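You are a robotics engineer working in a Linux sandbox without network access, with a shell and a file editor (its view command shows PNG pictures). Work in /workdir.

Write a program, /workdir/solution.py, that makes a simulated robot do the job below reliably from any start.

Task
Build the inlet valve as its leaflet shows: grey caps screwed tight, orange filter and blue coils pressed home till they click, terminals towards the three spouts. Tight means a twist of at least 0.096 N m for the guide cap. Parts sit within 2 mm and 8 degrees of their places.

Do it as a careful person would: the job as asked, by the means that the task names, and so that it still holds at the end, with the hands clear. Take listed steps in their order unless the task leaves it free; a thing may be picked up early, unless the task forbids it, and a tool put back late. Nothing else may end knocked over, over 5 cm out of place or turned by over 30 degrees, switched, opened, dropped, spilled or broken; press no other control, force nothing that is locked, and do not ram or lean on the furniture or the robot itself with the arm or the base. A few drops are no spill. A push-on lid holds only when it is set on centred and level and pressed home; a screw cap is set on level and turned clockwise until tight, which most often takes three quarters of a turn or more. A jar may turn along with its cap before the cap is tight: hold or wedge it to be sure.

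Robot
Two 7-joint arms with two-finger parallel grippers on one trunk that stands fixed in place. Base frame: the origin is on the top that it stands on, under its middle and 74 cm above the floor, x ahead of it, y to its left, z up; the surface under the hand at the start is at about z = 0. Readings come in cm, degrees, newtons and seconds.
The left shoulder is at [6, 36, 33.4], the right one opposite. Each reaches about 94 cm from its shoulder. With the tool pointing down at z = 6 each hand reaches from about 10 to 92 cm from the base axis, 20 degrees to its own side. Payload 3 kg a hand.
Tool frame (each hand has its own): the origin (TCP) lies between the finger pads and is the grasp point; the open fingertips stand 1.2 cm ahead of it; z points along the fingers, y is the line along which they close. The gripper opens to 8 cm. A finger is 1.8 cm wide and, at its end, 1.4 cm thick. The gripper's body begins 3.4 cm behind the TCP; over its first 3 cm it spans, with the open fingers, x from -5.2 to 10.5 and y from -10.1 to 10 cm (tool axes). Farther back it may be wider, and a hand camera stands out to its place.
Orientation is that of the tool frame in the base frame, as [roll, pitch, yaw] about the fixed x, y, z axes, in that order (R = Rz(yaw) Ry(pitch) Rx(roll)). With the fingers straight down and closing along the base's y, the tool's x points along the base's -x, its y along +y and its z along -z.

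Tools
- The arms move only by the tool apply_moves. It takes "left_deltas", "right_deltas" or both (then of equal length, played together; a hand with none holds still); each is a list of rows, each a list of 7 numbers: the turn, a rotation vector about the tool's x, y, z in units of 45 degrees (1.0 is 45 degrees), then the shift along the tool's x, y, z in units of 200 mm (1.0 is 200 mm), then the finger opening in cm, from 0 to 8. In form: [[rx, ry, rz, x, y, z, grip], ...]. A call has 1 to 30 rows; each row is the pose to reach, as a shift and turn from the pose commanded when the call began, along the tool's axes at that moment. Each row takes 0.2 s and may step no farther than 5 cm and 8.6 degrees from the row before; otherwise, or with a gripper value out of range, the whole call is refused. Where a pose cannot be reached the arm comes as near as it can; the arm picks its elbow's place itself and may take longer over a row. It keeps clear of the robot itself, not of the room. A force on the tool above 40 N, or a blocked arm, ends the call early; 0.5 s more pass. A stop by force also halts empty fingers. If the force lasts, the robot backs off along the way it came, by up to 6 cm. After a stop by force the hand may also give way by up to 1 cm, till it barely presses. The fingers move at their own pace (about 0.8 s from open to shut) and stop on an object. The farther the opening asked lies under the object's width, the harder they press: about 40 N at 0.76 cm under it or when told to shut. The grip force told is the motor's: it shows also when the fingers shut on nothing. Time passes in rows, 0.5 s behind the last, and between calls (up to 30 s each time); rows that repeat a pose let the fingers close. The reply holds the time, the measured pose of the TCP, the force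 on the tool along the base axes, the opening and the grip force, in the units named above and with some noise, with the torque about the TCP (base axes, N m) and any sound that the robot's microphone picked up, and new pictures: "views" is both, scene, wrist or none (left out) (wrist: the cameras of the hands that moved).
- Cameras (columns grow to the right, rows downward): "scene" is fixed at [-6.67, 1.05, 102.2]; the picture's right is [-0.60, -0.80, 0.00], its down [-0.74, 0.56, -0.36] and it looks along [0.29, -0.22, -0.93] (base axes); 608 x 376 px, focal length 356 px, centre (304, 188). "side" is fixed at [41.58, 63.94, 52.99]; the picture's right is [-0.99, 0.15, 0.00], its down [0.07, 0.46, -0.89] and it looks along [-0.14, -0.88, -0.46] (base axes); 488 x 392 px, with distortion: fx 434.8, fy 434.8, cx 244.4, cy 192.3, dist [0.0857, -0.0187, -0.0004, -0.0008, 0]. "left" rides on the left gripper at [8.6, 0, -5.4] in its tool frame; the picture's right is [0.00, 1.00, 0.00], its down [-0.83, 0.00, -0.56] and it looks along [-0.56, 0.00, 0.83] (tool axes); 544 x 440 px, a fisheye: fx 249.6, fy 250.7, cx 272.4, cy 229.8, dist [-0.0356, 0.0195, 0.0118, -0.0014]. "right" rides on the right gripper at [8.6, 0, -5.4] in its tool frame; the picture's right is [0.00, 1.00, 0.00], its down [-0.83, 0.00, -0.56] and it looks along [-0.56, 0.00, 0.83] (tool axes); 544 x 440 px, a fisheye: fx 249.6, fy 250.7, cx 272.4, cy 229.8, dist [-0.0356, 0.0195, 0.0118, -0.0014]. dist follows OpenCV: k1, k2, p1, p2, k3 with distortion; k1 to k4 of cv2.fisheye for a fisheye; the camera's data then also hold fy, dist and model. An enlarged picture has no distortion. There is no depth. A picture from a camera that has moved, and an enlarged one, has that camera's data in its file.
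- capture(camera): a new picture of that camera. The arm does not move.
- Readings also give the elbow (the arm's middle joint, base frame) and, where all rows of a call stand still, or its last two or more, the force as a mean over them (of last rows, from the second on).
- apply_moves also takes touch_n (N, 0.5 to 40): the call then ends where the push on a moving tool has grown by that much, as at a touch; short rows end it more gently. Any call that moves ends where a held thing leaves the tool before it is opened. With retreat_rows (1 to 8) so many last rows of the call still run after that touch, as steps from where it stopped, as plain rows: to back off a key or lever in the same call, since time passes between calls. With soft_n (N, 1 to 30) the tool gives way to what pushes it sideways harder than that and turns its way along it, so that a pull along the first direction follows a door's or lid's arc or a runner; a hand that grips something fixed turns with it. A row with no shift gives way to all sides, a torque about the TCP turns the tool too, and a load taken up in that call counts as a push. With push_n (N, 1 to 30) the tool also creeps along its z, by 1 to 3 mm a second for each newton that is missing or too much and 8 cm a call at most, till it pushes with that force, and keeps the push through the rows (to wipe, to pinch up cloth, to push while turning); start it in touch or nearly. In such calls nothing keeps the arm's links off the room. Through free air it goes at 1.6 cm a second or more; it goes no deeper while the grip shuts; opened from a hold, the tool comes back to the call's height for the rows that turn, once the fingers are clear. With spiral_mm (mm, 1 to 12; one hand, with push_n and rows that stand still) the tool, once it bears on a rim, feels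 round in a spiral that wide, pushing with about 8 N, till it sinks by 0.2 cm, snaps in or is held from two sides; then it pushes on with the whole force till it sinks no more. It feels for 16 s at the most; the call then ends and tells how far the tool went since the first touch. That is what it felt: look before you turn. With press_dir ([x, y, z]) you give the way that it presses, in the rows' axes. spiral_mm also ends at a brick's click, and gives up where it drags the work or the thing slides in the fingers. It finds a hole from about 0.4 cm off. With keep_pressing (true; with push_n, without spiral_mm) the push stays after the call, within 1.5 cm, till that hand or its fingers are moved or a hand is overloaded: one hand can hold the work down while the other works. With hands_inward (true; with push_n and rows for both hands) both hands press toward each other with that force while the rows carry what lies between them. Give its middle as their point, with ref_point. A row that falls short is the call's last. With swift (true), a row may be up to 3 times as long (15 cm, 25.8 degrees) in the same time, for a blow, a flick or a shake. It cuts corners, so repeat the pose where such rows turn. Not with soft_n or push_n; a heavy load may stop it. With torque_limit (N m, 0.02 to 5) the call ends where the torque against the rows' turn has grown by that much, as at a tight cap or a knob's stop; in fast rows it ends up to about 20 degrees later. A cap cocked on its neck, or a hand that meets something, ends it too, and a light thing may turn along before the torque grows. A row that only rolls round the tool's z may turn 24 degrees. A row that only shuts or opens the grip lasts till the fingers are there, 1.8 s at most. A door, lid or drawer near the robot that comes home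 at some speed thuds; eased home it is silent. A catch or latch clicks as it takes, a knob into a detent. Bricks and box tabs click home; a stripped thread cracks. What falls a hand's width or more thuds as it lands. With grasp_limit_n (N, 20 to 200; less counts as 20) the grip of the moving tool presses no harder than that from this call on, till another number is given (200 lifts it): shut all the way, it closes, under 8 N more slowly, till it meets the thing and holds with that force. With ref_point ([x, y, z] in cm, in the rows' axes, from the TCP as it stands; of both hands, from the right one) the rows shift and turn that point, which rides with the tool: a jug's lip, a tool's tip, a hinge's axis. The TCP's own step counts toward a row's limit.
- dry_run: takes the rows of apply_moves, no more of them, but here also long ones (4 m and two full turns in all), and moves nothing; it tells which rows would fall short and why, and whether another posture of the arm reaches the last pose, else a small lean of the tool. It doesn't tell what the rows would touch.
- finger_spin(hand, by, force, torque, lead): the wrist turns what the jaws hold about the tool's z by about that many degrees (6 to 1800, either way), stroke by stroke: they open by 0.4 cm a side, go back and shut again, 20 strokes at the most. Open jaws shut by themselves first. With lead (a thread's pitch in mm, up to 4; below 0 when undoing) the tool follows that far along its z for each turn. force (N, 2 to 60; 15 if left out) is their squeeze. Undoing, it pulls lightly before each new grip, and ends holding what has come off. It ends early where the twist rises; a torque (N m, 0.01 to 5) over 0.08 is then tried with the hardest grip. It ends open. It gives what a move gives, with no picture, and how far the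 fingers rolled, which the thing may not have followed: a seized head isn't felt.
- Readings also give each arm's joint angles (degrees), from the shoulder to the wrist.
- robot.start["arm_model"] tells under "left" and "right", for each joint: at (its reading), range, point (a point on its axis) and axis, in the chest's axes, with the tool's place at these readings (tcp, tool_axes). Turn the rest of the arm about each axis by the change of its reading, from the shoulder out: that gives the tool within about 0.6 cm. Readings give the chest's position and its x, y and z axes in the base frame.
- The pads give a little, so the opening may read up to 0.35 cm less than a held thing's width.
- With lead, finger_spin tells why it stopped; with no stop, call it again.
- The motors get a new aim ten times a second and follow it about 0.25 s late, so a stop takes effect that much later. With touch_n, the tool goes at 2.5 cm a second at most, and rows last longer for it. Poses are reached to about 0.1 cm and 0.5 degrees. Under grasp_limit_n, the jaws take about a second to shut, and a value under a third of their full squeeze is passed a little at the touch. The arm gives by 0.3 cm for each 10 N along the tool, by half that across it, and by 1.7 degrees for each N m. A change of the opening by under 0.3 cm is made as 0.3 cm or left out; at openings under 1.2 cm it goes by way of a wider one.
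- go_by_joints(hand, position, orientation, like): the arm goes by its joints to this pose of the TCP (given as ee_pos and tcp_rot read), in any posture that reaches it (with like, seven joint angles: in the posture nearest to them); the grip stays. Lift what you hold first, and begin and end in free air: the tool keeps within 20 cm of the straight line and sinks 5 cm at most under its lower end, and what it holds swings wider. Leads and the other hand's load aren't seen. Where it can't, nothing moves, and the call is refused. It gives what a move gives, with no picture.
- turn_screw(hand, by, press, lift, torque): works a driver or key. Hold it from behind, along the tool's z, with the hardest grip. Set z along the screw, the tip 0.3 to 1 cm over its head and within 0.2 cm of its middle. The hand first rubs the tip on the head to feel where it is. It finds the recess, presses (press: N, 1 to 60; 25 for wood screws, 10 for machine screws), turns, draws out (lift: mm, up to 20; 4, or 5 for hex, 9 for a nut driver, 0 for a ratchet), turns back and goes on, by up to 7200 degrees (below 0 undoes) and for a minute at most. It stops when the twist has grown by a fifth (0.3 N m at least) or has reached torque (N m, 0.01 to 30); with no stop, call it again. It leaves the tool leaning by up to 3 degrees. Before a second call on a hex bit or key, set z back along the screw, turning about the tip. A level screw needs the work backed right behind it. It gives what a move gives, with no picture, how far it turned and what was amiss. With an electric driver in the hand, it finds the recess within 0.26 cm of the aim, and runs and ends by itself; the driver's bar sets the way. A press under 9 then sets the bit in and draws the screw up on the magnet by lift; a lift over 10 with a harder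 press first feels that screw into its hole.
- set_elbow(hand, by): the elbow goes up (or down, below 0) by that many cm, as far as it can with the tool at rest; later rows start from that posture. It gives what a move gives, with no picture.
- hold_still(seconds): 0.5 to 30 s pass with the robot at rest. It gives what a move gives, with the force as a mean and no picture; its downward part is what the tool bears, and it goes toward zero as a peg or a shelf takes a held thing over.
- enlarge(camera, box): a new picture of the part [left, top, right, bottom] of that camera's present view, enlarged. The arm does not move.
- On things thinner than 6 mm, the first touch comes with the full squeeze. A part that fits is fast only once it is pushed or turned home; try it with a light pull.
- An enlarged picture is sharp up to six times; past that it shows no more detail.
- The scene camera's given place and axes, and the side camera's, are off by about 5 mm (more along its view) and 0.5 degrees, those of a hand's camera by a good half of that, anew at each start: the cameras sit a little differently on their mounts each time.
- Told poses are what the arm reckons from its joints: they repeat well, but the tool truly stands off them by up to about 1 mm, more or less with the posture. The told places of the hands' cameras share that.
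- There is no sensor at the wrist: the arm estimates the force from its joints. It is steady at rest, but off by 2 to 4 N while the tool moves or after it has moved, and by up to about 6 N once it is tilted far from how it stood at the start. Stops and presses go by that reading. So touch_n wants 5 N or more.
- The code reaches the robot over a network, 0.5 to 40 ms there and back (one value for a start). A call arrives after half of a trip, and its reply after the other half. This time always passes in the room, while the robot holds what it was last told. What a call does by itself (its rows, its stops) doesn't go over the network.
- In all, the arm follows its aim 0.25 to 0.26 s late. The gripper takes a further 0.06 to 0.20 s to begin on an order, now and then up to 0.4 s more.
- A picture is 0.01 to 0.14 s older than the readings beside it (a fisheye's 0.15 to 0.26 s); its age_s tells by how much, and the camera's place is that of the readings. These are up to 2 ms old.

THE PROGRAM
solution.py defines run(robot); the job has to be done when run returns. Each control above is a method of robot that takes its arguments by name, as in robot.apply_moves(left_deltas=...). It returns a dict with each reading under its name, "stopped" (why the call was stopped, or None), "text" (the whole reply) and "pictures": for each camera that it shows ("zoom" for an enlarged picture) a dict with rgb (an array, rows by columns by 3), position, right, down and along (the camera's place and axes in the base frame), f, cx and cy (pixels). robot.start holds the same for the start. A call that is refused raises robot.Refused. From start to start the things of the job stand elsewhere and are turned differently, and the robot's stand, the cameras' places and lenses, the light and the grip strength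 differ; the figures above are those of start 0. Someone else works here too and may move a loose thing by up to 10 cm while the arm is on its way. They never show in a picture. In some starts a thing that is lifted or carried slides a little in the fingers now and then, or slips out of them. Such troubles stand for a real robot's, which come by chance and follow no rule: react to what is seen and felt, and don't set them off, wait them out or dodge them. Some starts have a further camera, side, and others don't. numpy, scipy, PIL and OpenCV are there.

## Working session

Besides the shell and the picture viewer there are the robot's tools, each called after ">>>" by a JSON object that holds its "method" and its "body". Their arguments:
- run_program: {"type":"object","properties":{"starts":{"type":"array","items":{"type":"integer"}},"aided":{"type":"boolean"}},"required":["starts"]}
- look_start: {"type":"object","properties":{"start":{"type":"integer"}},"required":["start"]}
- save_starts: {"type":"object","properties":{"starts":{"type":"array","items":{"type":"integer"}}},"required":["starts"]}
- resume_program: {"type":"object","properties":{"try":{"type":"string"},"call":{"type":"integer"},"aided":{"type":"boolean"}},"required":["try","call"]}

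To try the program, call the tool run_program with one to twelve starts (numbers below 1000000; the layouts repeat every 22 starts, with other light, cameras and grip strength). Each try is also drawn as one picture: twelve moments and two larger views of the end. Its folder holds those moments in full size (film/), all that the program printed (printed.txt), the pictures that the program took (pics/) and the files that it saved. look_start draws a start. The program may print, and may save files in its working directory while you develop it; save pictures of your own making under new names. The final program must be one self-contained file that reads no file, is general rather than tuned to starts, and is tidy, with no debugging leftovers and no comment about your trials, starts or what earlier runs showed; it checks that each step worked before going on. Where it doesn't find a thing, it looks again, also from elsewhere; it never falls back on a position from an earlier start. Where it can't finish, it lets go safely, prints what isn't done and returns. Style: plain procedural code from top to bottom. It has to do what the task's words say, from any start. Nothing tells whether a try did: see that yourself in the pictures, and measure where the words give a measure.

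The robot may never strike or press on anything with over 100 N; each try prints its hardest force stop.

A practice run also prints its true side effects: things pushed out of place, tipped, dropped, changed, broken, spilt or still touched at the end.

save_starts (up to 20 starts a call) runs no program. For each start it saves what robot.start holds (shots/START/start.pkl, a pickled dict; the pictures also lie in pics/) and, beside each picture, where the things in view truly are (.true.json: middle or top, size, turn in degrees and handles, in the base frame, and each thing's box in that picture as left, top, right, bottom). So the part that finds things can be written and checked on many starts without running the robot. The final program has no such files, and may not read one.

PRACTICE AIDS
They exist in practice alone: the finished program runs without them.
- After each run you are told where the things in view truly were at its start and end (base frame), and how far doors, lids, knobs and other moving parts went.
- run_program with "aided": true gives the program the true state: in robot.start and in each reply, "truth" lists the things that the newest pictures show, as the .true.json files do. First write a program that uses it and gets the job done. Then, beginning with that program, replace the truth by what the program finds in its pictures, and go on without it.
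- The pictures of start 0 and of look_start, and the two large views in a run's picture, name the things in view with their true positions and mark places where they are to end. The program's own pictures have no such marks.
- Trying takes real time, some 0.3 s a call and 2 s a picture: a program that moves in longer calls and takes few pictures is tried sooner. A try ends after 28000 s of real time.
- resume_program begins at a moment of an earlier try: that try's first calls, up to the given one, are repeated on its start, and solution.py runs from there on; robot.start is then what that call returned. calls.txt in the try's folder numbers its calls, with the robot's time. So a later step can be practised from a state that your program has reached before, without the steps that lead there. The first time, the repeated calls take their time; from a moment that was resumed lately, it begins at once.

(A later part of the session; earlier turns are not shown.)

```bash
cd /workdir && cat src/b_motion.py
```

```text
# ---------------------------------------------------------------- clearance

MAP_CORNER = np.array([-15.0, -100.0, 0.0])
MAP_CELLS = (106, 150, 45)  # of 1 cm each
TALLEST = 28  # what is taken to stand wherever the bench top has not been seen
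HOVER = 14.0  # the height of the TCP between two steps
HOVERS = (HOVER, 12.0)  # the lower one is for where the wrist can't bend enough
SWING_MARGINS = np.array([2, 5.2, 0, 2.1, 0, 0, 2.1, 0])  # by how much a swing needs wider gaps than a glide


def free_space(points):
    """How far points are from the walls and from the foreign things on the bench."""
    cells = np.moveaxis(points - MAP_CORNER, -1, 0)
    mapped = ndimage.map_coordinates(bench["distance"], cells, order=1, mode="nearest")
    return np.minimum(mapped, np.minimum(points[..., 1] - bench["side wall"], bench["far wall"] - points[..., 0]))


def balls_at(hand, joints):
    axes, origins = link_frames(hand, joints)
    return origins[:, BALL_LINK] + np.einsum("nkij,kj->nki", axes[:, BALL_LINK], BALLS[:, 1:4])


def arm_gaps(hand, joints, other_joints):
    """For each posture: the arm's gaps to itself, to the other arm, to the camera pole, to the stand, to the
    room and to the postures that were refused, then the hand's gaps to the stand and to the room."""
    centres, radii = balls_at(hand, joints), BALLS[:, 4]
    first, second = BALL_PAIRS
    own = norm(centres[:, first] - centres[:, second], axis=-1) - radii[first] - radii[second]
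    partner = cdist(centres.reshape(-1, 3), balls_at(other(hand), other_joints)[0]) - radii - 0.8
    pole = CAMERA_POLE[1] - CAMERA_POLE[0]
    along = np.clip(dot(centres - CAMERA_POLE[0], pole) / dot(pole, pole), 0, 1)
    pole = norm(centres - CAMERA_POLE[0] - along[..., None] * pole, axis=-1) - 5.5
    drums = [drum(RADII[thing["kind"]], 0, top_of(thing), PLAIN, 0, *middle(thing)[:2]) for thing in things]
    room, stand = np.minimum(free_space(centres) - 1.0 * ~OF_HAND, centres[..., 2]), np.full(pole.shape, 30.0)
    low = (centres[..., 2] < 24) & (BALL_LINK >= 2)
    near = distances(np.vstack([SHAPES["stand"]] + drums), centres[low])
    stand[low] = (near[:, :len(STAND_MARGINS)] - STAND_MARGINS).min(-1) + 0.9
    room[low] = np.minimum(room[low], near[:, len(STAND_MARGINS):].min(-1, initial=np.inf))
    unlike = np.abs((np.atleast_2d(joints)[:, None] - np.reshape(refused[hand], (-1, 7))) / (4, 4, 4, 4, 4, 4, 20))
    arm = (BALL_LINK >= 2) & ~OF_HAND
    gaps = [own, partner.min(-1).reshape(pole.shape) - radii, pole - radii, (stand - radii)[:, arm], (room - radii)[:, arm],
            unlike.max(-1) - 2, (stand - radii)[:, OF_HAND], (room - radii)[:, OF_HAND]]
    return np.column_stack([gap.min(1, initial=30) for gap in gaps])


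def top_of(thing):
    return (HULLS[thing["kind"]] @ thing["pose"][2, :3]).max() + thing["pose"][2, 3]


@lru_cache(maxsize=None)
def hand_model(opening):
    """The gripper's solids, its body with a margin, and points on their edges."""
    solids = hand_solids(opening)
    solids[6:, 2:4] += 0.25
    solids[6:, 6:8] += (-0.25, 0.25)
    return solids, np.vstack([edges_of(solids[:6], 0.6)[:, :3], corners_of(solids), edges_of(solids[6:], 1.2)[:, :3]])


def gap_between(solids, points, frame, thing):
    """How near a body, given by solids and points in its own frame, comes to a thing; 2 cm at the most."""
    kind = thing["kind"]
    change = inv(thing["pose"]) @ frame
    local = carry(change, points)
    near = local[(np.abs(local - MIDDLES[kind]) < HALVES[kind] + 2).all(1)]
    back = carry(inv(change), HULLS[kind])
    back = back[((back > points.min(0) - 2) & (back < points.max(0) + 2)).all(1)]
    return min(distances(SHAPES[kind], near).min(initial=2), distances(solids, back).min(initial=2))


def stand_gap(points):
    return (distances(SHAPES["stand"], points) - STAND_MARGINS).min()


def hand_gap(frame, opening, obstacles):
    """How near the gripper comes to the room and to these things on its way down to a pose."""
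    solids, points = hand_model(round(opening, 1))
    placed = carry(frame, points)
    if placed[:, 2].min() < 0.1:
        return -1.0
    gap = min(free_space(placed).min() - 0.3, 2 * stand_gap(placed))
    for thing in obstacles:
        if gap > 0 and norm(middle(thing) - frame[:3, 3]) < RADII[thing["kind"]] + 15:
            gap = min([gap] + [gap_between(solids, points, raised(frame, up), thing) for up in (0, 1)])
    return gap


# ---------------------------------------------------------------- planning the arm's way

def steps_between(start, goal, shift, degrees):
    """Poses along the straight way, each within a shift and a turn of the one before."""
    move, spin = goal[:3, 3] - start[:3, 3], spin_of(inv(start) @ goal)
    count = int(max(1, np.ceil(norm(move) / shift), np.ceil(norm(spin) / degrees)))
    return [pose(move * k / count) @ start @ turn(spin, k / count) for k in range(1, count + 1)]


def glided(hand, joints, start, goal):
    """Where postures end after a glide from one pose to another, and which of them get there."""
    good = np.ones(len(joints), bool)
    for frame in steps_between(start, goal, 8, 25):
        joints, short = follow(hand, joints, frame)
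        good &= (short < 0.05) & (leeway(joints) > 1.5)
    return joints, good


def reach(hand, way):
    """The cost and the posture in which to begin a pass along straight lines through these poses.

    The hand's own room at poses down among the things is left to a closer check.
    """
    joints = postures(hand, way[0])
    joints = joints[leeway(joints) > 3]
    passed = [joints[::1 + len(joints) // 30]]
    for start, goal in zip(way, way[1:]):
        joints, good = glided(hand, passed[-1], start, goal)
        passed = [joints[good] for joints in passed + [joints]]
    if not len(passed[0]):
        return np.inf, None
    passed = np.array(passed)
    gaps = np.array([arm_gaps(hand, joints, PARKED) for joints in passed])
    gaps[[False] + [frame[2, 3] < 8.5 for frame in way[1:]], :, -2:] = 30
    swing_gaps = gaps[0] - SWING_MARGINS
    agility = np.linalg.svd(jacobians(hand, *link_frames(hand, passed.reshape(-1, 7))), compute_uv=False)[:, -1]
    cost = (np.abs(passed[0] - joints_of(hand)).max(1) / 120 + 4 * (swing_gaps.min(1) < 0.6)
            + np.maximum(0, 5 - np.minimum(gaps.min(0), swing_gaps)[:, :-2].min(1)) ** 2 / 5
            + np.maximum(0, 15 - leeway(passed).min(0)) ** 2 / 60
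            + np.maximum(0, 7 - agility.reshape(len(passed), -1).min(0)) ** 2 / 5)
    cost[gaps.min((0, 2)) < 0.6] = np.inf
    return cost.min(), passed[0, cost.argmin()]


def change_cost(hand):
    """The cost of having to park the other arm first."""
    return 1.5 if np.abs(joints_of(other(hand)) - PARKED).max() > 8 else 0.0


def repeat_cost(act):
    """The cost of an act for being like those that did not work."""
    return 4 * sum((np.abs(act["goal"] - goal) < (0.3, 0.3, 0.3, 1.5)).all() for goal in unfinished) if "goal" in act else 0


def cheapest(acts, *checks):
    """The act that costs about the least. Each check adds its cost, and is made only where it may matter."""
    queue = sorted((act["cost"] + change_cost(act["hand"]) + repeat_cost(act), 0, number * 0.618 % 1, number)
                   for number, act in enumerate(acts))
    best, worth_trying = None, np.inf
    while queue and queue[0][0] < worth_trying:
        cost, passed, order, number = heapq.heappop(queue)
        more = checks[passed](acts[number])
        acts[number]["cost"] += more
        worth_trying -= 0.05 if passed else 0
        if passed + 1 < len(checks):
            heapq.heappush(queue, (cost + more - 0.5, passed + 1, order, number))
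        elif cost + more < np.inf and (best is None or cost + more < best[0]):
            best = cost + more, acts[number]
            worth_trying = min(worth_trying, cost + more - 0.5)


def add_way(act, ways):
    """Gives an act the best of these ways, each with its cost, and the posture to begin it in."""
    least, ends = np.inf, postures(act["hand"], ways[0][1][-1])
    if len(ends) and (arm_gaps(act["hand"], ends, PARKED)[:, :-2].min(1) > 0.3).any():
        for cost, way in sorted(ways, key=lambda choice: choice[0]):
            more, posture = reach(act["hand"], way) if cost + 2 < least else (np.inf, None)
            if cost + more < least:
                least = cost + more
                act.update(way=way, posture=posture)
    return least


def add_descent(act):
    """Plans the way down to a goal on the bench; near a shoulder the hand may have to glide in from outside."""
    goal = act["goal"]
    outward = min(((goal[:3, 3] - shoulder) * (1, 1, 0) for shoulder in SHOULDER.values()), key=norm)
    ways = [((HOVER - height) / 3, [raised(goal, height - goal[2, 3]), goal]) for height in (*HOVERS, 9)]
    if norm(outward) < 30:
        ways += [(cost + 1.5, [pose(9 * unit(outward)) @ way[0], *way]) for cost, way in ways]
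        ways += [(4, [pose(far * unit(outward) + 2 * Z) @ raised(goal, 5), raised(goal, 5), goal]) for far in (3, 6)]
        ways += [(4, [raised(goal, 4.5), goal])]
    if norm(outward) < 24:
        opening = act.get("opening", 4)
        if "part" in act and goal[2, 2] > -0.9 and all(hand_gap(goal @ pose(-far * Z), opening, things) > 0.1 for far in (1.5, 3, 5)):
            ways += [(4, [goal @ pose(-far * Z), goal]) for far in (7, 10)]
        points = hand_model(round(opening, 1))[1]
        ways = [(cost, way) for cost, way in ways if all(
            stand_gap(carry(frame, points)) > 0.05 for leg in zip(way, way[1:]) for frame in steps_between(*leg, 2, 30))]
    return add_way(act, ways) if ways else np.inf


def add_sighting(act):
    """Plans the way down to a goal on the valve, by a pose from which the camera sees the target steeply."""
    goal, ways = act["goal"], []
    for height in HOVERS:
        over = raised(goal, height - goal[2, 3])
        sight = act["target"] - carry(over, CAMERA)
        for slant in np.radians([6, 18, 31]):
            ray = goal[:3, :3] @ (-np.sin(slant), 0, np.cos(slant))
            way = [pose(sight - ray * sight[2] / ray[2]) @ over, over, goal] + act.get("after", [])
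            ways.append((2 * slant + (HOVER - height) / 4, way))
    return add_way(act, ways)


def joint_line(start, goal):
    return np.linspace(start, goal, int(np.abs(goal - start).max() / 3) + 2)


def route(hand, goal, margin):
    """Postures through which the arm can swing from where it is to the goal posture, or None."""
    ends, resting_arm = np.array([joints_of(hand), goal]), joints_of(other(hand))
    end_gaps = arm_gaps(hand, ends, resting_arm)

    def clear(joints):
        away = np.abs(joints[:, None] - ends).max(-1)
        wanted = np.minimum(margin + SWING_MARGINS, (end_gaps - 0.3 + 0.05 * away[..., None]).min(1))
        return (arm_gaps(hand, joints, resting_arm) >= wanted).all(1) & ((leeway(joints) > 3) | (away.min(1) < 9))

    if clear(joint_line(*ends)).all():
        return [goal]
    stops = [PARKED[None], (PARKED + ends) / 2]
    for joints in ends[:, None]:
        for _ in range(5):
            joints = follow(hand, joints, raised(tool_at(hand, joints), 7))[0]
            stops.append(joints)
    stops = np.vstack(stops)
    chance = np.random.default_rng()
    for scatter in (20, 45):
        share = chance.random((200, 1))
        mixed = share * chance.choice(stops, 200) + (1 - share) * chance.choice(stops, 200)
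        stops = np.vstack([stops, np.clip(mixed + chance.normal(0, scatter, mixed.shape), *(LIMITS + (8, -8)).T)])
    stops = np.vstack([ends, stops[clear(stops)]])
    cost = np.abs(stops[:, None] - stops).max(-1) + norm(stops[:, None] - stops, axis=-1) / 2 + 30
    checked = set()
    for _ in range(1500):
        towards = dijkstra(cost, indices=1, return_predecessors=True)[1]
        if towards[0] < 0:
            break
        path = [0]
        while path[-1] != 1:
            path.append(towards[path[-1]])
        for leg in zip(path, path[1:]):
            if leg not in checked and not clear(joint_line(*stops[list(leg)])).all():
                cost[leg] = cost[leg[::-1]] = 0
                break
            checked.add(leg)
        else:
            return [*stops[path[1:-1]], goal]
    return None


def short_legs(hand, start, goal):
    """Splits a swing into legs on which the tool neither strays far from the straight line nor sinks.

    High up the robot may end a leg in a posture of its own choice, so that the legs are kept very short there.
    """
    places = link_frames(hand, joint_line(start, goal))[1][:, 6]
    stray = norm(places - np.linspace(places[0], places[-1], len(places)), axis=1).max()
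    sure = places[-1, 2] < 42 or np.abs(goal - start)[:6].max() < 11 or goal is PARKED
    if sure and stray < 15 and places[:, 2].min() > min(places[0, 2], places[-1, 2]) - 3:
        return [goal]
    half = (start + goal) / 2
    return short_legs(hand, start, half) + short_legs(hand, half, goal)


# ---------------------------------------------------------------- moving

def command(name, **arguments):
    try:
        reply = getattr(robot, name)(**arguments)
    except robot.Refused as refusal:
        raise Trouble(f"{name} was refused: {refusal}")
    now.update(reply, settled=name in ("hold_still", "capture", "enlarge"))
    heard.extend(line for line in reply["text"].splitlines() if line.startswith("heard"))
    return reply


def rows_for(hand, frames):
    changes = [inv(tool(hand)) @ frame for frame in frames]
    return {hand + "_deltas": [[*map(float, spin_of(change) / 45), *map(float, change[:3, 3] / 20), float(asked[hand])]
                               for change in changes]}


def glide(hand, goal, pace=3.0, **options):
    """Takes the tool straight to a pose, pace cm a row."""
    pace = max(pace, norm(goal[:3, 3] - tool(hand)[:3, 3]) / 29)
    reply = command("apply_moves", **rows_for(hand, steps_between(tool(hand), goal, pace, 8)), **options)
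    if not reply["stopped"] and norm(goal[:3, 3] - tool(hand)[:3, 3]) > 0.8:
        refused[hand].extend([joints_of(hand), follow(hand, joints_of(hand)[None], goal)[0][0]])
        raise Trouble(f"the {hand} hand does not get to where it should")
    return reply


def move(hand, goal, **options):
    """A glide that is to meet nothing."""
    if glide(hand, goal, **options)["stopped"]:
        raise Trouble(f"the {hand} hand was {now['stopped']}")


def lower(hand, goal):
    """A glide down among the things, which ends at a light touch."""
    move(hand, goal, pace=1.0, touch_n=8)


def stand(hand, rows, **options):
    """Rows that keep the pose, for the fingers or for a push."""
    return command("apply_moves", **rows_for(hand, [tool(hand)] * rows), **options)


def set_opening(hand, opening, **options):
    asked[hand] = opening
    return stand(hand, 1, **options)


def rise(hand, height):
    if tool(hand)[2, 3] < height - 0.5:
        move(hand, raised(tool(hand), height - tool(hand)[2, 3]))


def go_by_joints(hand, joints):
    frame = tool_at(hand, joints)
    angles = Rotation.from_matrix(frame[:3, :3]).as_euler("xyz", degrees=True)
    return command("go_by_joints", hand=hand, position=frame[:3, 3].tolist(), orientation=angles.tolist(),
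                   like=joints.tolist())


def swing_leg(hand, start, stop):
    """Goes from one posture to the next, by halves or by a glide if need be; tells whether it kept to the plan."""
    try:
        stopped = go_by_joints(hand, stop)["stopped"]
    except Trouble:
        if np.abs(stop - start).max() > 15:
            return swing_leg(hand, start, (start + stop) / 2) and swing_leg(hand, (start + stop) / 2, stop)
        refused[hand].append(stop)
        stopped = glide(hand, tool_at(hand, stop))["stopped"]
    if stopped:
        refused[hand].append(joints_of(hand))
        go_by_joints(hand, start)
        raise Trouble(f"the {hand} arm was {stopped}")
    return norm(balls_at(hand, stop) - balls_at(hand, joints_of(hand)), axis=-1).max() < 8


def swing(hand, goal):
    """Takes the arm to a posture by its joints."""
    for _ in range(4):
        if np.abs(joints_of(hand) - goal).max() < 1:
            return
        stops = route(hand, goal, 2.5) or route(hand, goal, 1.2) or route(hand, goal, 0.5)
        if stops is None:
            break
        stops = [end for leg in zip([joints_of(hand)] + stops, stops) for end in short_legs(hand, *leg)]
        if all(swing_leg(hand, *leg) for leg in zip([joints_of(hand)] + stops, stops)):
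            return
    if goal is not PARKED:
        refused[hand].append(goal)
    raise Trouble(f"the {hand} arm finds no way to the posture planned")


def travel(hand, goal):
    """Parks the other arm and takes this one to a posture."""
    if change_cost(hand):
        swing(other(hand), PARKED)
    swing(hand, goal)
```

```bash
cd /workdir && cat src/a_geometry.py
```

```text
"""Builds the inlet valve: filter, diaphragms, plungers, guide caps, coils.

Lengths are in cm and angles in degrees. A pose is a 4 x 4 matrix in the base frame. A thing is a
dict with its kind and its pose; its own frame has the origin in the middle of its underside and z
along its axis. The program maps the bench with the hand cameras, finds each part, stands it up
where that is needed, carries it to the valve, feels it into place and looks at the result.
"""
import heapq
from functools import lru_cache
from itertools import islice, product

import cv2
import numpy as np
from numpy.linalg import inv, norm
from scipy import ndimage
from scipy.sparse.csgraph import dijkstra
from scipy.spatial.distance import cdist
from scipy.spatial.transform import Rotation

# ---------------------------------------------------------------- the robot

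HANDS = ("left", "right")
SHOULDER = {"left": np.array([6.0, 36.0, 33.4]), "right": np.array([6.0, -36.0, 33.4])}
MIRROR = {"left": -1.0, "right": 1.0}
LIMITS = np.array([[-164, 164], [-99, 99], [-164, 164], [6, 174], [-164, 164], [-33, 179], [-209, 119]], float)
LINK_OFFSET = (0, 0, 0, 8.25, -8.25, 0, 8.8)
LINK_LENGTH = (0, 0, 31.6, 0, 38.4, 0, 0)
LINK_TWIST = (0, -1, 1, 1, -1, 1, 1)
TOOL_LENGTH = 20.7
CAMERA = np.array([8.6, 0.0, -5.4])  # in the tool frame
CAMERA_SLANT = 34.3  # of its view to the fingers
PARKED = np.array([0.0, -25.0, 0.0, 100.0, 0.0, 90.0, 0.0])

# Balls that cover an arm: link, centre in the link's frame, radius. The hand's come last.
ARM_BALLS = [
    (0, 0, -7, 0, 6), (0, 0, -3, 0, 6), (0, 0, 0, -11, 6), (0, 0, 0, -17, 6),
    (1, 0, 0, 3, 6), (1, 0, 0, 7, 7), (1, 0, -11, 0, 6), (1, 0, -17, 0, 6),
    (2, 0, 0, -5, 6), (2, 0, 0, -10, 6), (2, 8.25, 6, 0, 6), (2, 8.25, 2, 0, 6),
    (3, 0, 0, 2, 6), (3, 0, 0, 6, 6), (3, -8.25, 10, 0, 6), (3, -7, 5.5, 0, 6),
    (4, 0, 0, -22, 6), (4, 0, 5, -18, 5), (4, 0, 8, -13, 4), (4, 0, 9, -7, 4), (4, 0, 4.5, 0, 5.5),
    (4, 0, 8, 0, 5), (5, 0, 0, -0.5, 5.2), (5, 8.8, 3.5, 0, 4.8), (5, 8.8, -1.5, 0, 4.8),
    (6, 0, 0, -13.5, 4.7), (6, 0, 5.5, -12.5, 3.2), (6, 0, -5.5, -12.5, 3.2)]
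HAND_BALLS = [(6, 0, y, z, 3.1) for y in (-7.5, -3.75, 0, 3.75, 7.5) for z in (-5.7, -8.2)] + [
    (6, -3.2, 0, -7.5, 2.8), (6, 8.9, 0, -6.5, 2.1), (6, 5, 0, -8.5, 1.5),
    (6, 0, -4.5, -1, 2.4), (6, 0, 4.5, -1, 2.4), (6, 0, 0, 1.1, 2.3)]
BALLS = np.array(ARM_BALLS + HAND_BALLS, float)
BALL_LINK = BALLS[:, 0].astype(int)
OF_HAND = np.arange(len(BALLS)) >= len(ARM_BALLS)
BALL_PAIRS = np.array([(first, second) for first, second in product(range(len(BALLS)), repeat=2)
                       if BALL_LINK[second] - BALL_LINK[first] >= (3 if first == 5 else 4) or first < 19 and OF_HAND[second]]).T

# ---------------------------------------------------------------- shapes

# A solid is an upright prism: centre x, y, half sides x, y, corner radius, bore radius, foot, top, colour.
# A ROUGH one only stands for the room that something takes up: its edges are not looked for.
PLAIN, GREY, DARK, LIGHT, ORANGE, BLUE, WOOD, BENCH, ROUGH = range(9)


def drum(radius, foot, top, colour=PLAIN, bore=0.0, x=0.0, y=0.0):
    return x, y, 0, 0, radius, bore, foot, top, colour


def block(xs, ys, zs, colour=PLAIN, corner=0.0, bore=0.0):
    return (np.mean(xs), np.mean(ys), np.ptp(xs) / 2 - corner, np.ptp(ys) / 2 - corner, corner, bore,
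            min(zs), max(zs), colour)


SEATS = (5.2, 0.0, -5.2)
INLET = 5.6
SHAPES = {kind: np.array(solids, float) for kind, solids in {
    "filter": [drum(0.95, 0, 1.3), drum(1.2, 1.3, 1.5, ORANGE),
               block((-0.75, 0.75), (-0.2, 0.2), (1.5, 2.8), ORANGE)],
    "diaphragm": [drum(1.2, 0, 0.3, DARK), drum(0.6, 0.3, 1.3, LIGHT, bore=0.42)],
    "plunger": [drum(0.35, 0, 2.6), drum(0.235, 2.6, 3.2)],
    "cap": [drum(1.79, 0, 0.95, GREY, bore=1.5), drum(1.79, 0.95, 1.2, GREY), drum(1.1, 1.2, 1.8, GREY),
            drum(0.575, 1.8, 4.65, GREY)],
    "coil": [block((-0.75, 0.75), (-1.62, 1.62), (0, 2.8), LIGHT, bore=0.6),
             block((-1.4, 1.4), (-1.5, 1.5), (0.12, 2.68), BLUE, corner=0.3, bore=0.6),
             block((1.4, 1.9), (-1.1, 1.1), (1.2, 2.37), BLUE),
             block((1.9, 2.8), (0.23, 0.87), (1.76, 1.84)), block((1.9, 2.8), (-0.87, -0.23), (1.76, 1.84))],
    "rack": [block((-6, 6), (-1.6, 1.6), (0, 1.0), WOOD)],
    "valve": [block((-5.1, 7.93), (-10.82, 10.82), (0, 1.02), LIGHT),
              block((-0.72, 0.72), (-8, 8), (1, 2.51)), block((0, INLET - 1.1), (-0.72, 0.72), (1, 2.51)),
              drum(1.33, 1, 4.34, bore=1.0, x=INLET)]
    + [block((-1, 1), (8 * side, 10.6 * side), (1, 2.9), ROUGH) for side in (-1, 1)]
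    + [solid for y in SEATS for solid in (
        drum(1.7, 1, 2.9, y=y), drum(1.43, 2.9, 3.58, bore=1.23, y=y), drum(0.36, 3.12, 3.13, DARK, y=y),
        block((-4.3, -1.5), (y - 0.55, y + 0.55), (1.3, 2.5), ROUGH))],
    "stand": [block((-11, 7.5), (-4.5, 4.5), (0, 12), corner=2)]
    + [solid for y in (-36, 36) for solid in (
        drum(7.4, 0, 4, x=6, y=y), drum(0, 6.7, 14, x=6, y=y),
        block((-10, 5), (y - 9.8, y + 9.8), (0, 3), corner=1),
        block((-9, 5), (y - 7.5, y + 7.5), (3, 12), corner=3))],
}.items()}
STAND_MARGINS = np.array([2.0] + [1.0, 10.15, 1.0, 1.5] * 2)  # that the robot keeps from the solids of its stand
CAMERA_POLE = np.array([[0.0, 0.0, 10.0], [-20.0, 0.0, 85.0]])


def hand_solids(opening):
    """The gripper in its tool frame; the two fingertips come first."""
    half = opening / 2
    fingers = [block((-x, x), (side * (half + inner), side * (half + outer)), zs)
               for x, inner, outer, zs in ((0.88, 0, 1.45, (-0.55, 1.2)), (0.95, 0.75, 2.05, (-1.4, -0.55)),
                                           (1.05, 0.75, 2.65, (-3.4, -1.4))) for side in (-1, 1)]
    return np.array(fingers + [block((-2.6, 2.6), (-10.2, 10.2), (-10.3, -3.4), corner=1),
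                               block((-5.2, -2.6), (-2.5, 2.5), (-10, -4.6)),
                               block((7.2, 9.7), (-1.3, 1.3), (-7.8, -5.2)),
                               block((9.7, 10.6), (-1.3, 1.3), (-7.8, -6.2)),
                               block((2.6, 6.8), (-0.6, 0.6), (-10.3, -6))])


# ---------------------------------------------------------------- what is known at present

X, Y, Z = np.eye(3)
robot = None
now = {}  # the latest readings
asked = {}  # the opening asked of each hand
refused = {hand: [] for hand in HANDS}  # postures that the robot would not go to or on from
unfinished = []  # the goals that a hand has set out for without getting its work there done
heard = []  # the sounds that the microphone has picked up
held = {}  # the part that a hand holds, with its pose in the tool frame
lenses = {}  # a first picture of each hand's camera, for its data
mount = {}  # how far each hand's camera sits off its told place
bench_tint = {}  # the colour of the bench in each hand's camera
things = []  # the valve, the rack and the parts that lie about or are fitted
bench = {}  # the map: the walls, and whatever else stands on the bench
usable = []  # the hands whose cameras are calibrated; the first one builds the valve


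class Trouble(Exception):
    """A step that did not work out and may be tried again."""


# ---------------------------------------------------------------- geometry

def dot(a, b):
    return (a * b).sum(-1)


def unit(v):
    return v / (norm(v, axis=-1, keepdims=True) + 1e-12)


def angle_between(a, b):
    return np.degrees(np.arccos(np.clip(dot(unit(a), unit(b)), -1, 1)))


def heading(direction):
    return np.degrees(np.arctan2(direction[1], direction[0]))


def pose(place=(0, 0, 0), axes=np.eye(3)):
    result = np.eye(4)
    result[:3, :3], result[:3, 3] = axes, place
    return result


def turn(axis, degrees):
    return pose(axes=Rotation.from_rotvec(axis * degrees, degrees=True).as_matrix())


def spin_of(change):
    return Rotation.from_matrix(change[:3, :3]).as_rotvec(degrees=True)


def carry(frame, points):
    return np.asarray(points) @ frame[:3, :3].T + frame[:3, 3]


def raised(frame, height):
    return pose(height * Z) @ frame


def pointing_down(yaw, lean=0.0):
    """The tool's attitude with its camera towards yaw; a lean above zero lowers the camera."""
    return turn(Z, yaw) @ turn(X, 180) @ turn(Y, -lean)


def distances(solids, points):
    """The signed distance of each point to each solid."""
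    off = points[..., None, :2] - solids[:, :2]
    out = np.abs(off) - solids[:, 2:4]
    ox, oy = out[..., 0], out[..., 1]
    side = np.hypot(np.maximum(ox, 0), np.maximum(oy, 0)) + np.minimum(np.maximum(ox, oy), 0) - solids[:, 4]
    side = np.where(solids[:, 5] > 0, np.maximum(side, solids[:, 5] - np.hypot(off[..., 0], off[..., 1])), side)
    up = np.maximum(solids[:, 6] - points[..., None, 2], points[..., None, 2] - solids[:, 7])
    return np.hypot(np.maximum(side, 0), np.maximum(up, 0)) + np.minimum(np.maximum(side, up), 0)


def edges_of(solids, spacing):
    """Points along the edges of solids, each with the edge's direction."""
    rows = []
    for x, y, hx, hy, radius, bore, foot, top, _ in solids:
        rim = []
        for r, ax, ay in ((radius, hx, hy), (bore, 0, 0)):
            count = 4 * int(np.ceil(np.pi * r / 2 / spacing))
            for a in (np.arange(count) + 0.5) * 2 * np.pi / max(count, 1):
                c, s = np.cos(a), np.sin(a)
                rim.append((r * c + ax * np.sign(c), r * s + ay * np.sign(s), -s, c))
        for side in (-1, 1):
            rim += [(t, side * (hy + radius), 1, 0) for t in spread(-hx, hx, spacing)]
            rim += [(side * (hx + radius), t, 0, 1) for t in spread(-hy, hy, spacing)]
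        rows += [(x + u, y + v, z, du, dv, 0) for u, v, du, dv in rim for z in (foot, top)]
        if radius == 0:
            rows += [(x + u, y + v, z, 0, 0, 1) for u in (-hx, hx) for v in (-hy, hy)
                     for z in spread(foot, top, spacing)]
    return np.array(rows)


def spread(low, high, spacing):
    count = int(np.ceil((high - low) / spacing))
    return low + (np.arange(count) + 0.5) * (high - low) / max(count, 1)


def corners_of(solids):
    return np.array([(x + u * (hx + 0.7 * r), y + v * (hy + 0.7 * r), z) for x, y, hx, hy, r, _, foot, top, _ in solids
                     for u in (-1, 1) for v in (-1, 1) for z in (foot, top)])


HULLS = {kind: np.vstack([edges_of(solids, 0.5)[:, :3], corners_of(solids)]) for kind, solids in SHAPES.items()}
MIDDLES = {kind: (hull.min(0) + hull.max(0)) / 2 for kind, hull in HULLS.items()}
HALVES = {kind: np.ptp(hull, axis=0) / 2 for kind, hull in HULLS.items()}
RADII = {kind: norm(hull - MIDDLES[kind], axis=1).max() for kind, hull in HULLS.items()}


def middle(thing):
    return carry(thing["pose"], MIDDLES[thing["kind"]])


def resting(kind, attitude, place, floor=0.0):
    """The pose of a part in this attitude that touches the floor, its middle over place."""
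    centre = carry(attitude, MIDDLES[kind])
    return pose((place[0] - centre[0], place[1] - centre[1], floor - carry(attitude, HULLS[kind])[:, 2].min())) @ attitude


def tilt_of(thing):
    return angle_between(thing["pose"][:3, 2], Z)


# ---------------------------------------------------------------- kinematics

LINKS = np.array([pose(offset * X) @ turn(X, 90 * twist) @ pose(length * Z)
                  for offset, twist, length in zip(LINK_OFFSET, LINK_TWIST, LINK_LENGTH)])


def joint_signs(hand):
    m = MIRROR[hand]
    return np.array([m, 1, m, -1, m, -1, m])


def link_frames(hand, joints):
    """Axes and origins of the seven links for each posture; the last is the tool's."""
    angles = np.radians(np.atleast_2d(joints) * joint_signs(hand) + [0, 0, 0, 0, 0, 180, 180])
    turns = np.zeros((len(angles), 7, 4, 4)) + np.eye(4)
    turns[..., 0, 0] = turns[..., 1, 1] = np.cos(angles)
    turns[..., 1, 0], turns[..., 0, 1] = np.sin(angles), -np.sin(angles)
    frames = LINKS @ turns
    for j in range(1, 7):
        frames[:, j] = frames[:, j - 1] @ frames[:, j]
    frames[:, 6, :, 3] += TOOL_LENGTH * frames[:, 6, :, 2]
    return frames[..., :3, :3], frames[..., :3, 3] + SHOULDER[hand]


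def tool_at(hand, joints):
    axes, origins = link_frames(hand, joints)
    return pose(origins[0, 6], axes[0, 6])


def postures(hand, goal):
    """The postures that reach a pose, for all settings of the last joint in steps."""
    last = np.tile(np.arange(LIMITS[6, 0] + 2, LIMITS[6, 1], 5.0), 4)
    wrist_side = np.repeat([1, 1, -1, -1], len(last) // 4)
    shoulder_side = np.repeat([1, -1, 1, -1], len(last) // 4)
    t7 = np.radians(MIRROR[hand] * last + 180)[:, None]
    x6, y6 = np.cos(t7) * goal[:3, 0] - np.sin(t7) * goal[:3, 1], -goal[:3, 2]
    span = goal[:3, 3] + TOOL_LENGTH * y6 - LINK_OFFSET[6] * x6 - SHOULDER[hand]
    length = norm(span, axis=1)
    upper, fore = np.hypot(LINK_LENGTH[2], LINK_OFFSET[3]), np.hypot(LINK_LENGTH[4], LINK_OFFSET[3])
    upper_bend, fore_bend = np.arctan2(LINK_OFFSET[3], LINK_LENGTH[2]), np.arctan2(LINK_OFFSET[3], LINK_LENGTH[4])
    with np.errstate(invalid="ignore"):
        t4 = np.arccos((upper ** 2 + fore ** 2 - length ** 2) / (2 * upper * fore)) - np.pi - upper_bend - fore_bend
        beta = np.arccos((fore ** 2 + length ** 2 - upper ** 2) / (2 * fore * length)) + fore_bend
        dx, dy = dot(span, x6), dot(span, y6)
        t6 = np.pi / 2 - np.arctan2(dy, dx) - wrist_side * np.arccos(length * np.cos(beta) / np.hypot(dx, dy))
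    s6, c6, s4, c4 = (f(t)[:, None] for t in (t6, t4) for f in (np.sin, np.cos))
    z5, x5 = s6 * x6 + c6 * y6, c6 * x6 - s6 * y6
    x4 = -unit(span - dot(span, z5)[:, None] * z5)
    z4 = np.cross(x4, z5)
    z3, x3 = s4 * x4 + c4 * z5, c4 * x4 - s4 * z5
    angles = np.stack([np.arctan2(shoulder_side * z3[:, 1], shoulder_side * z3[:, 0]),
                       shoulder_side * np.arccos(np.clip(z3[:, 2], -1, 1)),
                       np.arctan2(-shoulder_side * z4[:, 2], -shoulder_side * x3[:, 2]), t4,
                       np.arctan2(-dot(x5, z4), dot(x5, x4)), t6 - np.pi, t7[:, 0]], 1)
    joints = (np.degrees(angles) * joint_signs(hand) + 180) % 360 - 180
    joints[:, 6] = last
    return joints[leeway(joints) > 0]


def leeway(joints):
    """How far the tightest joint is from the end of its range."""
    return np.minimum(joints - LIMITS[:, 0], LIMITS[:, 1] - joints).min(-1)


def jacobians(hand, axes, origins):
    """How the tool moves for each joint; a radian of its turn counts as 20 cm."""
    spins = axes[..., 2] * joint_signs(hand)[:, None]
    return np.concatenate([np.cross(spins, origins[:, 6:] - origins), 20 * spins], -1)


def follow(hand, joints, goal):
    """Where postures end when the tool goes straight to a pose nearby, and how far each falls short."""
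    for _ in range(4):
        axes, origins = link_frames(hand, joints)
        spin = np.cross(axes[:, 6].transpose(0, 2, 1), goal[:3, :3].T).sum(1) / 2
        short = np.hstack([goal[:3, 3] - origins[:, 6], 20 * spin])
        rates = jacobians(hand, axes, origins)
        step = rates @ np.linalg.solve(rates.transpose(0, 2, 1) @ rates + 0.5 * np.eye(6), short[..., None])
        joints = joints + np.degrees(np.clip(step[..., 0], -0.3, 0.3))
    return joints, norm(short, axis=1)


def tool(hand):
    return pose(now[hand + "_ee_pos"], Rotation.from_euler("xyz", now[hand + "_tcp_rot"], degrees=True).as_matrix())


def joints_of(hand):
    return np.array(now[hand + "_joint angles"], float)


def other(hand):
    return HANDS[1 - HANDS.index(hand)]
```

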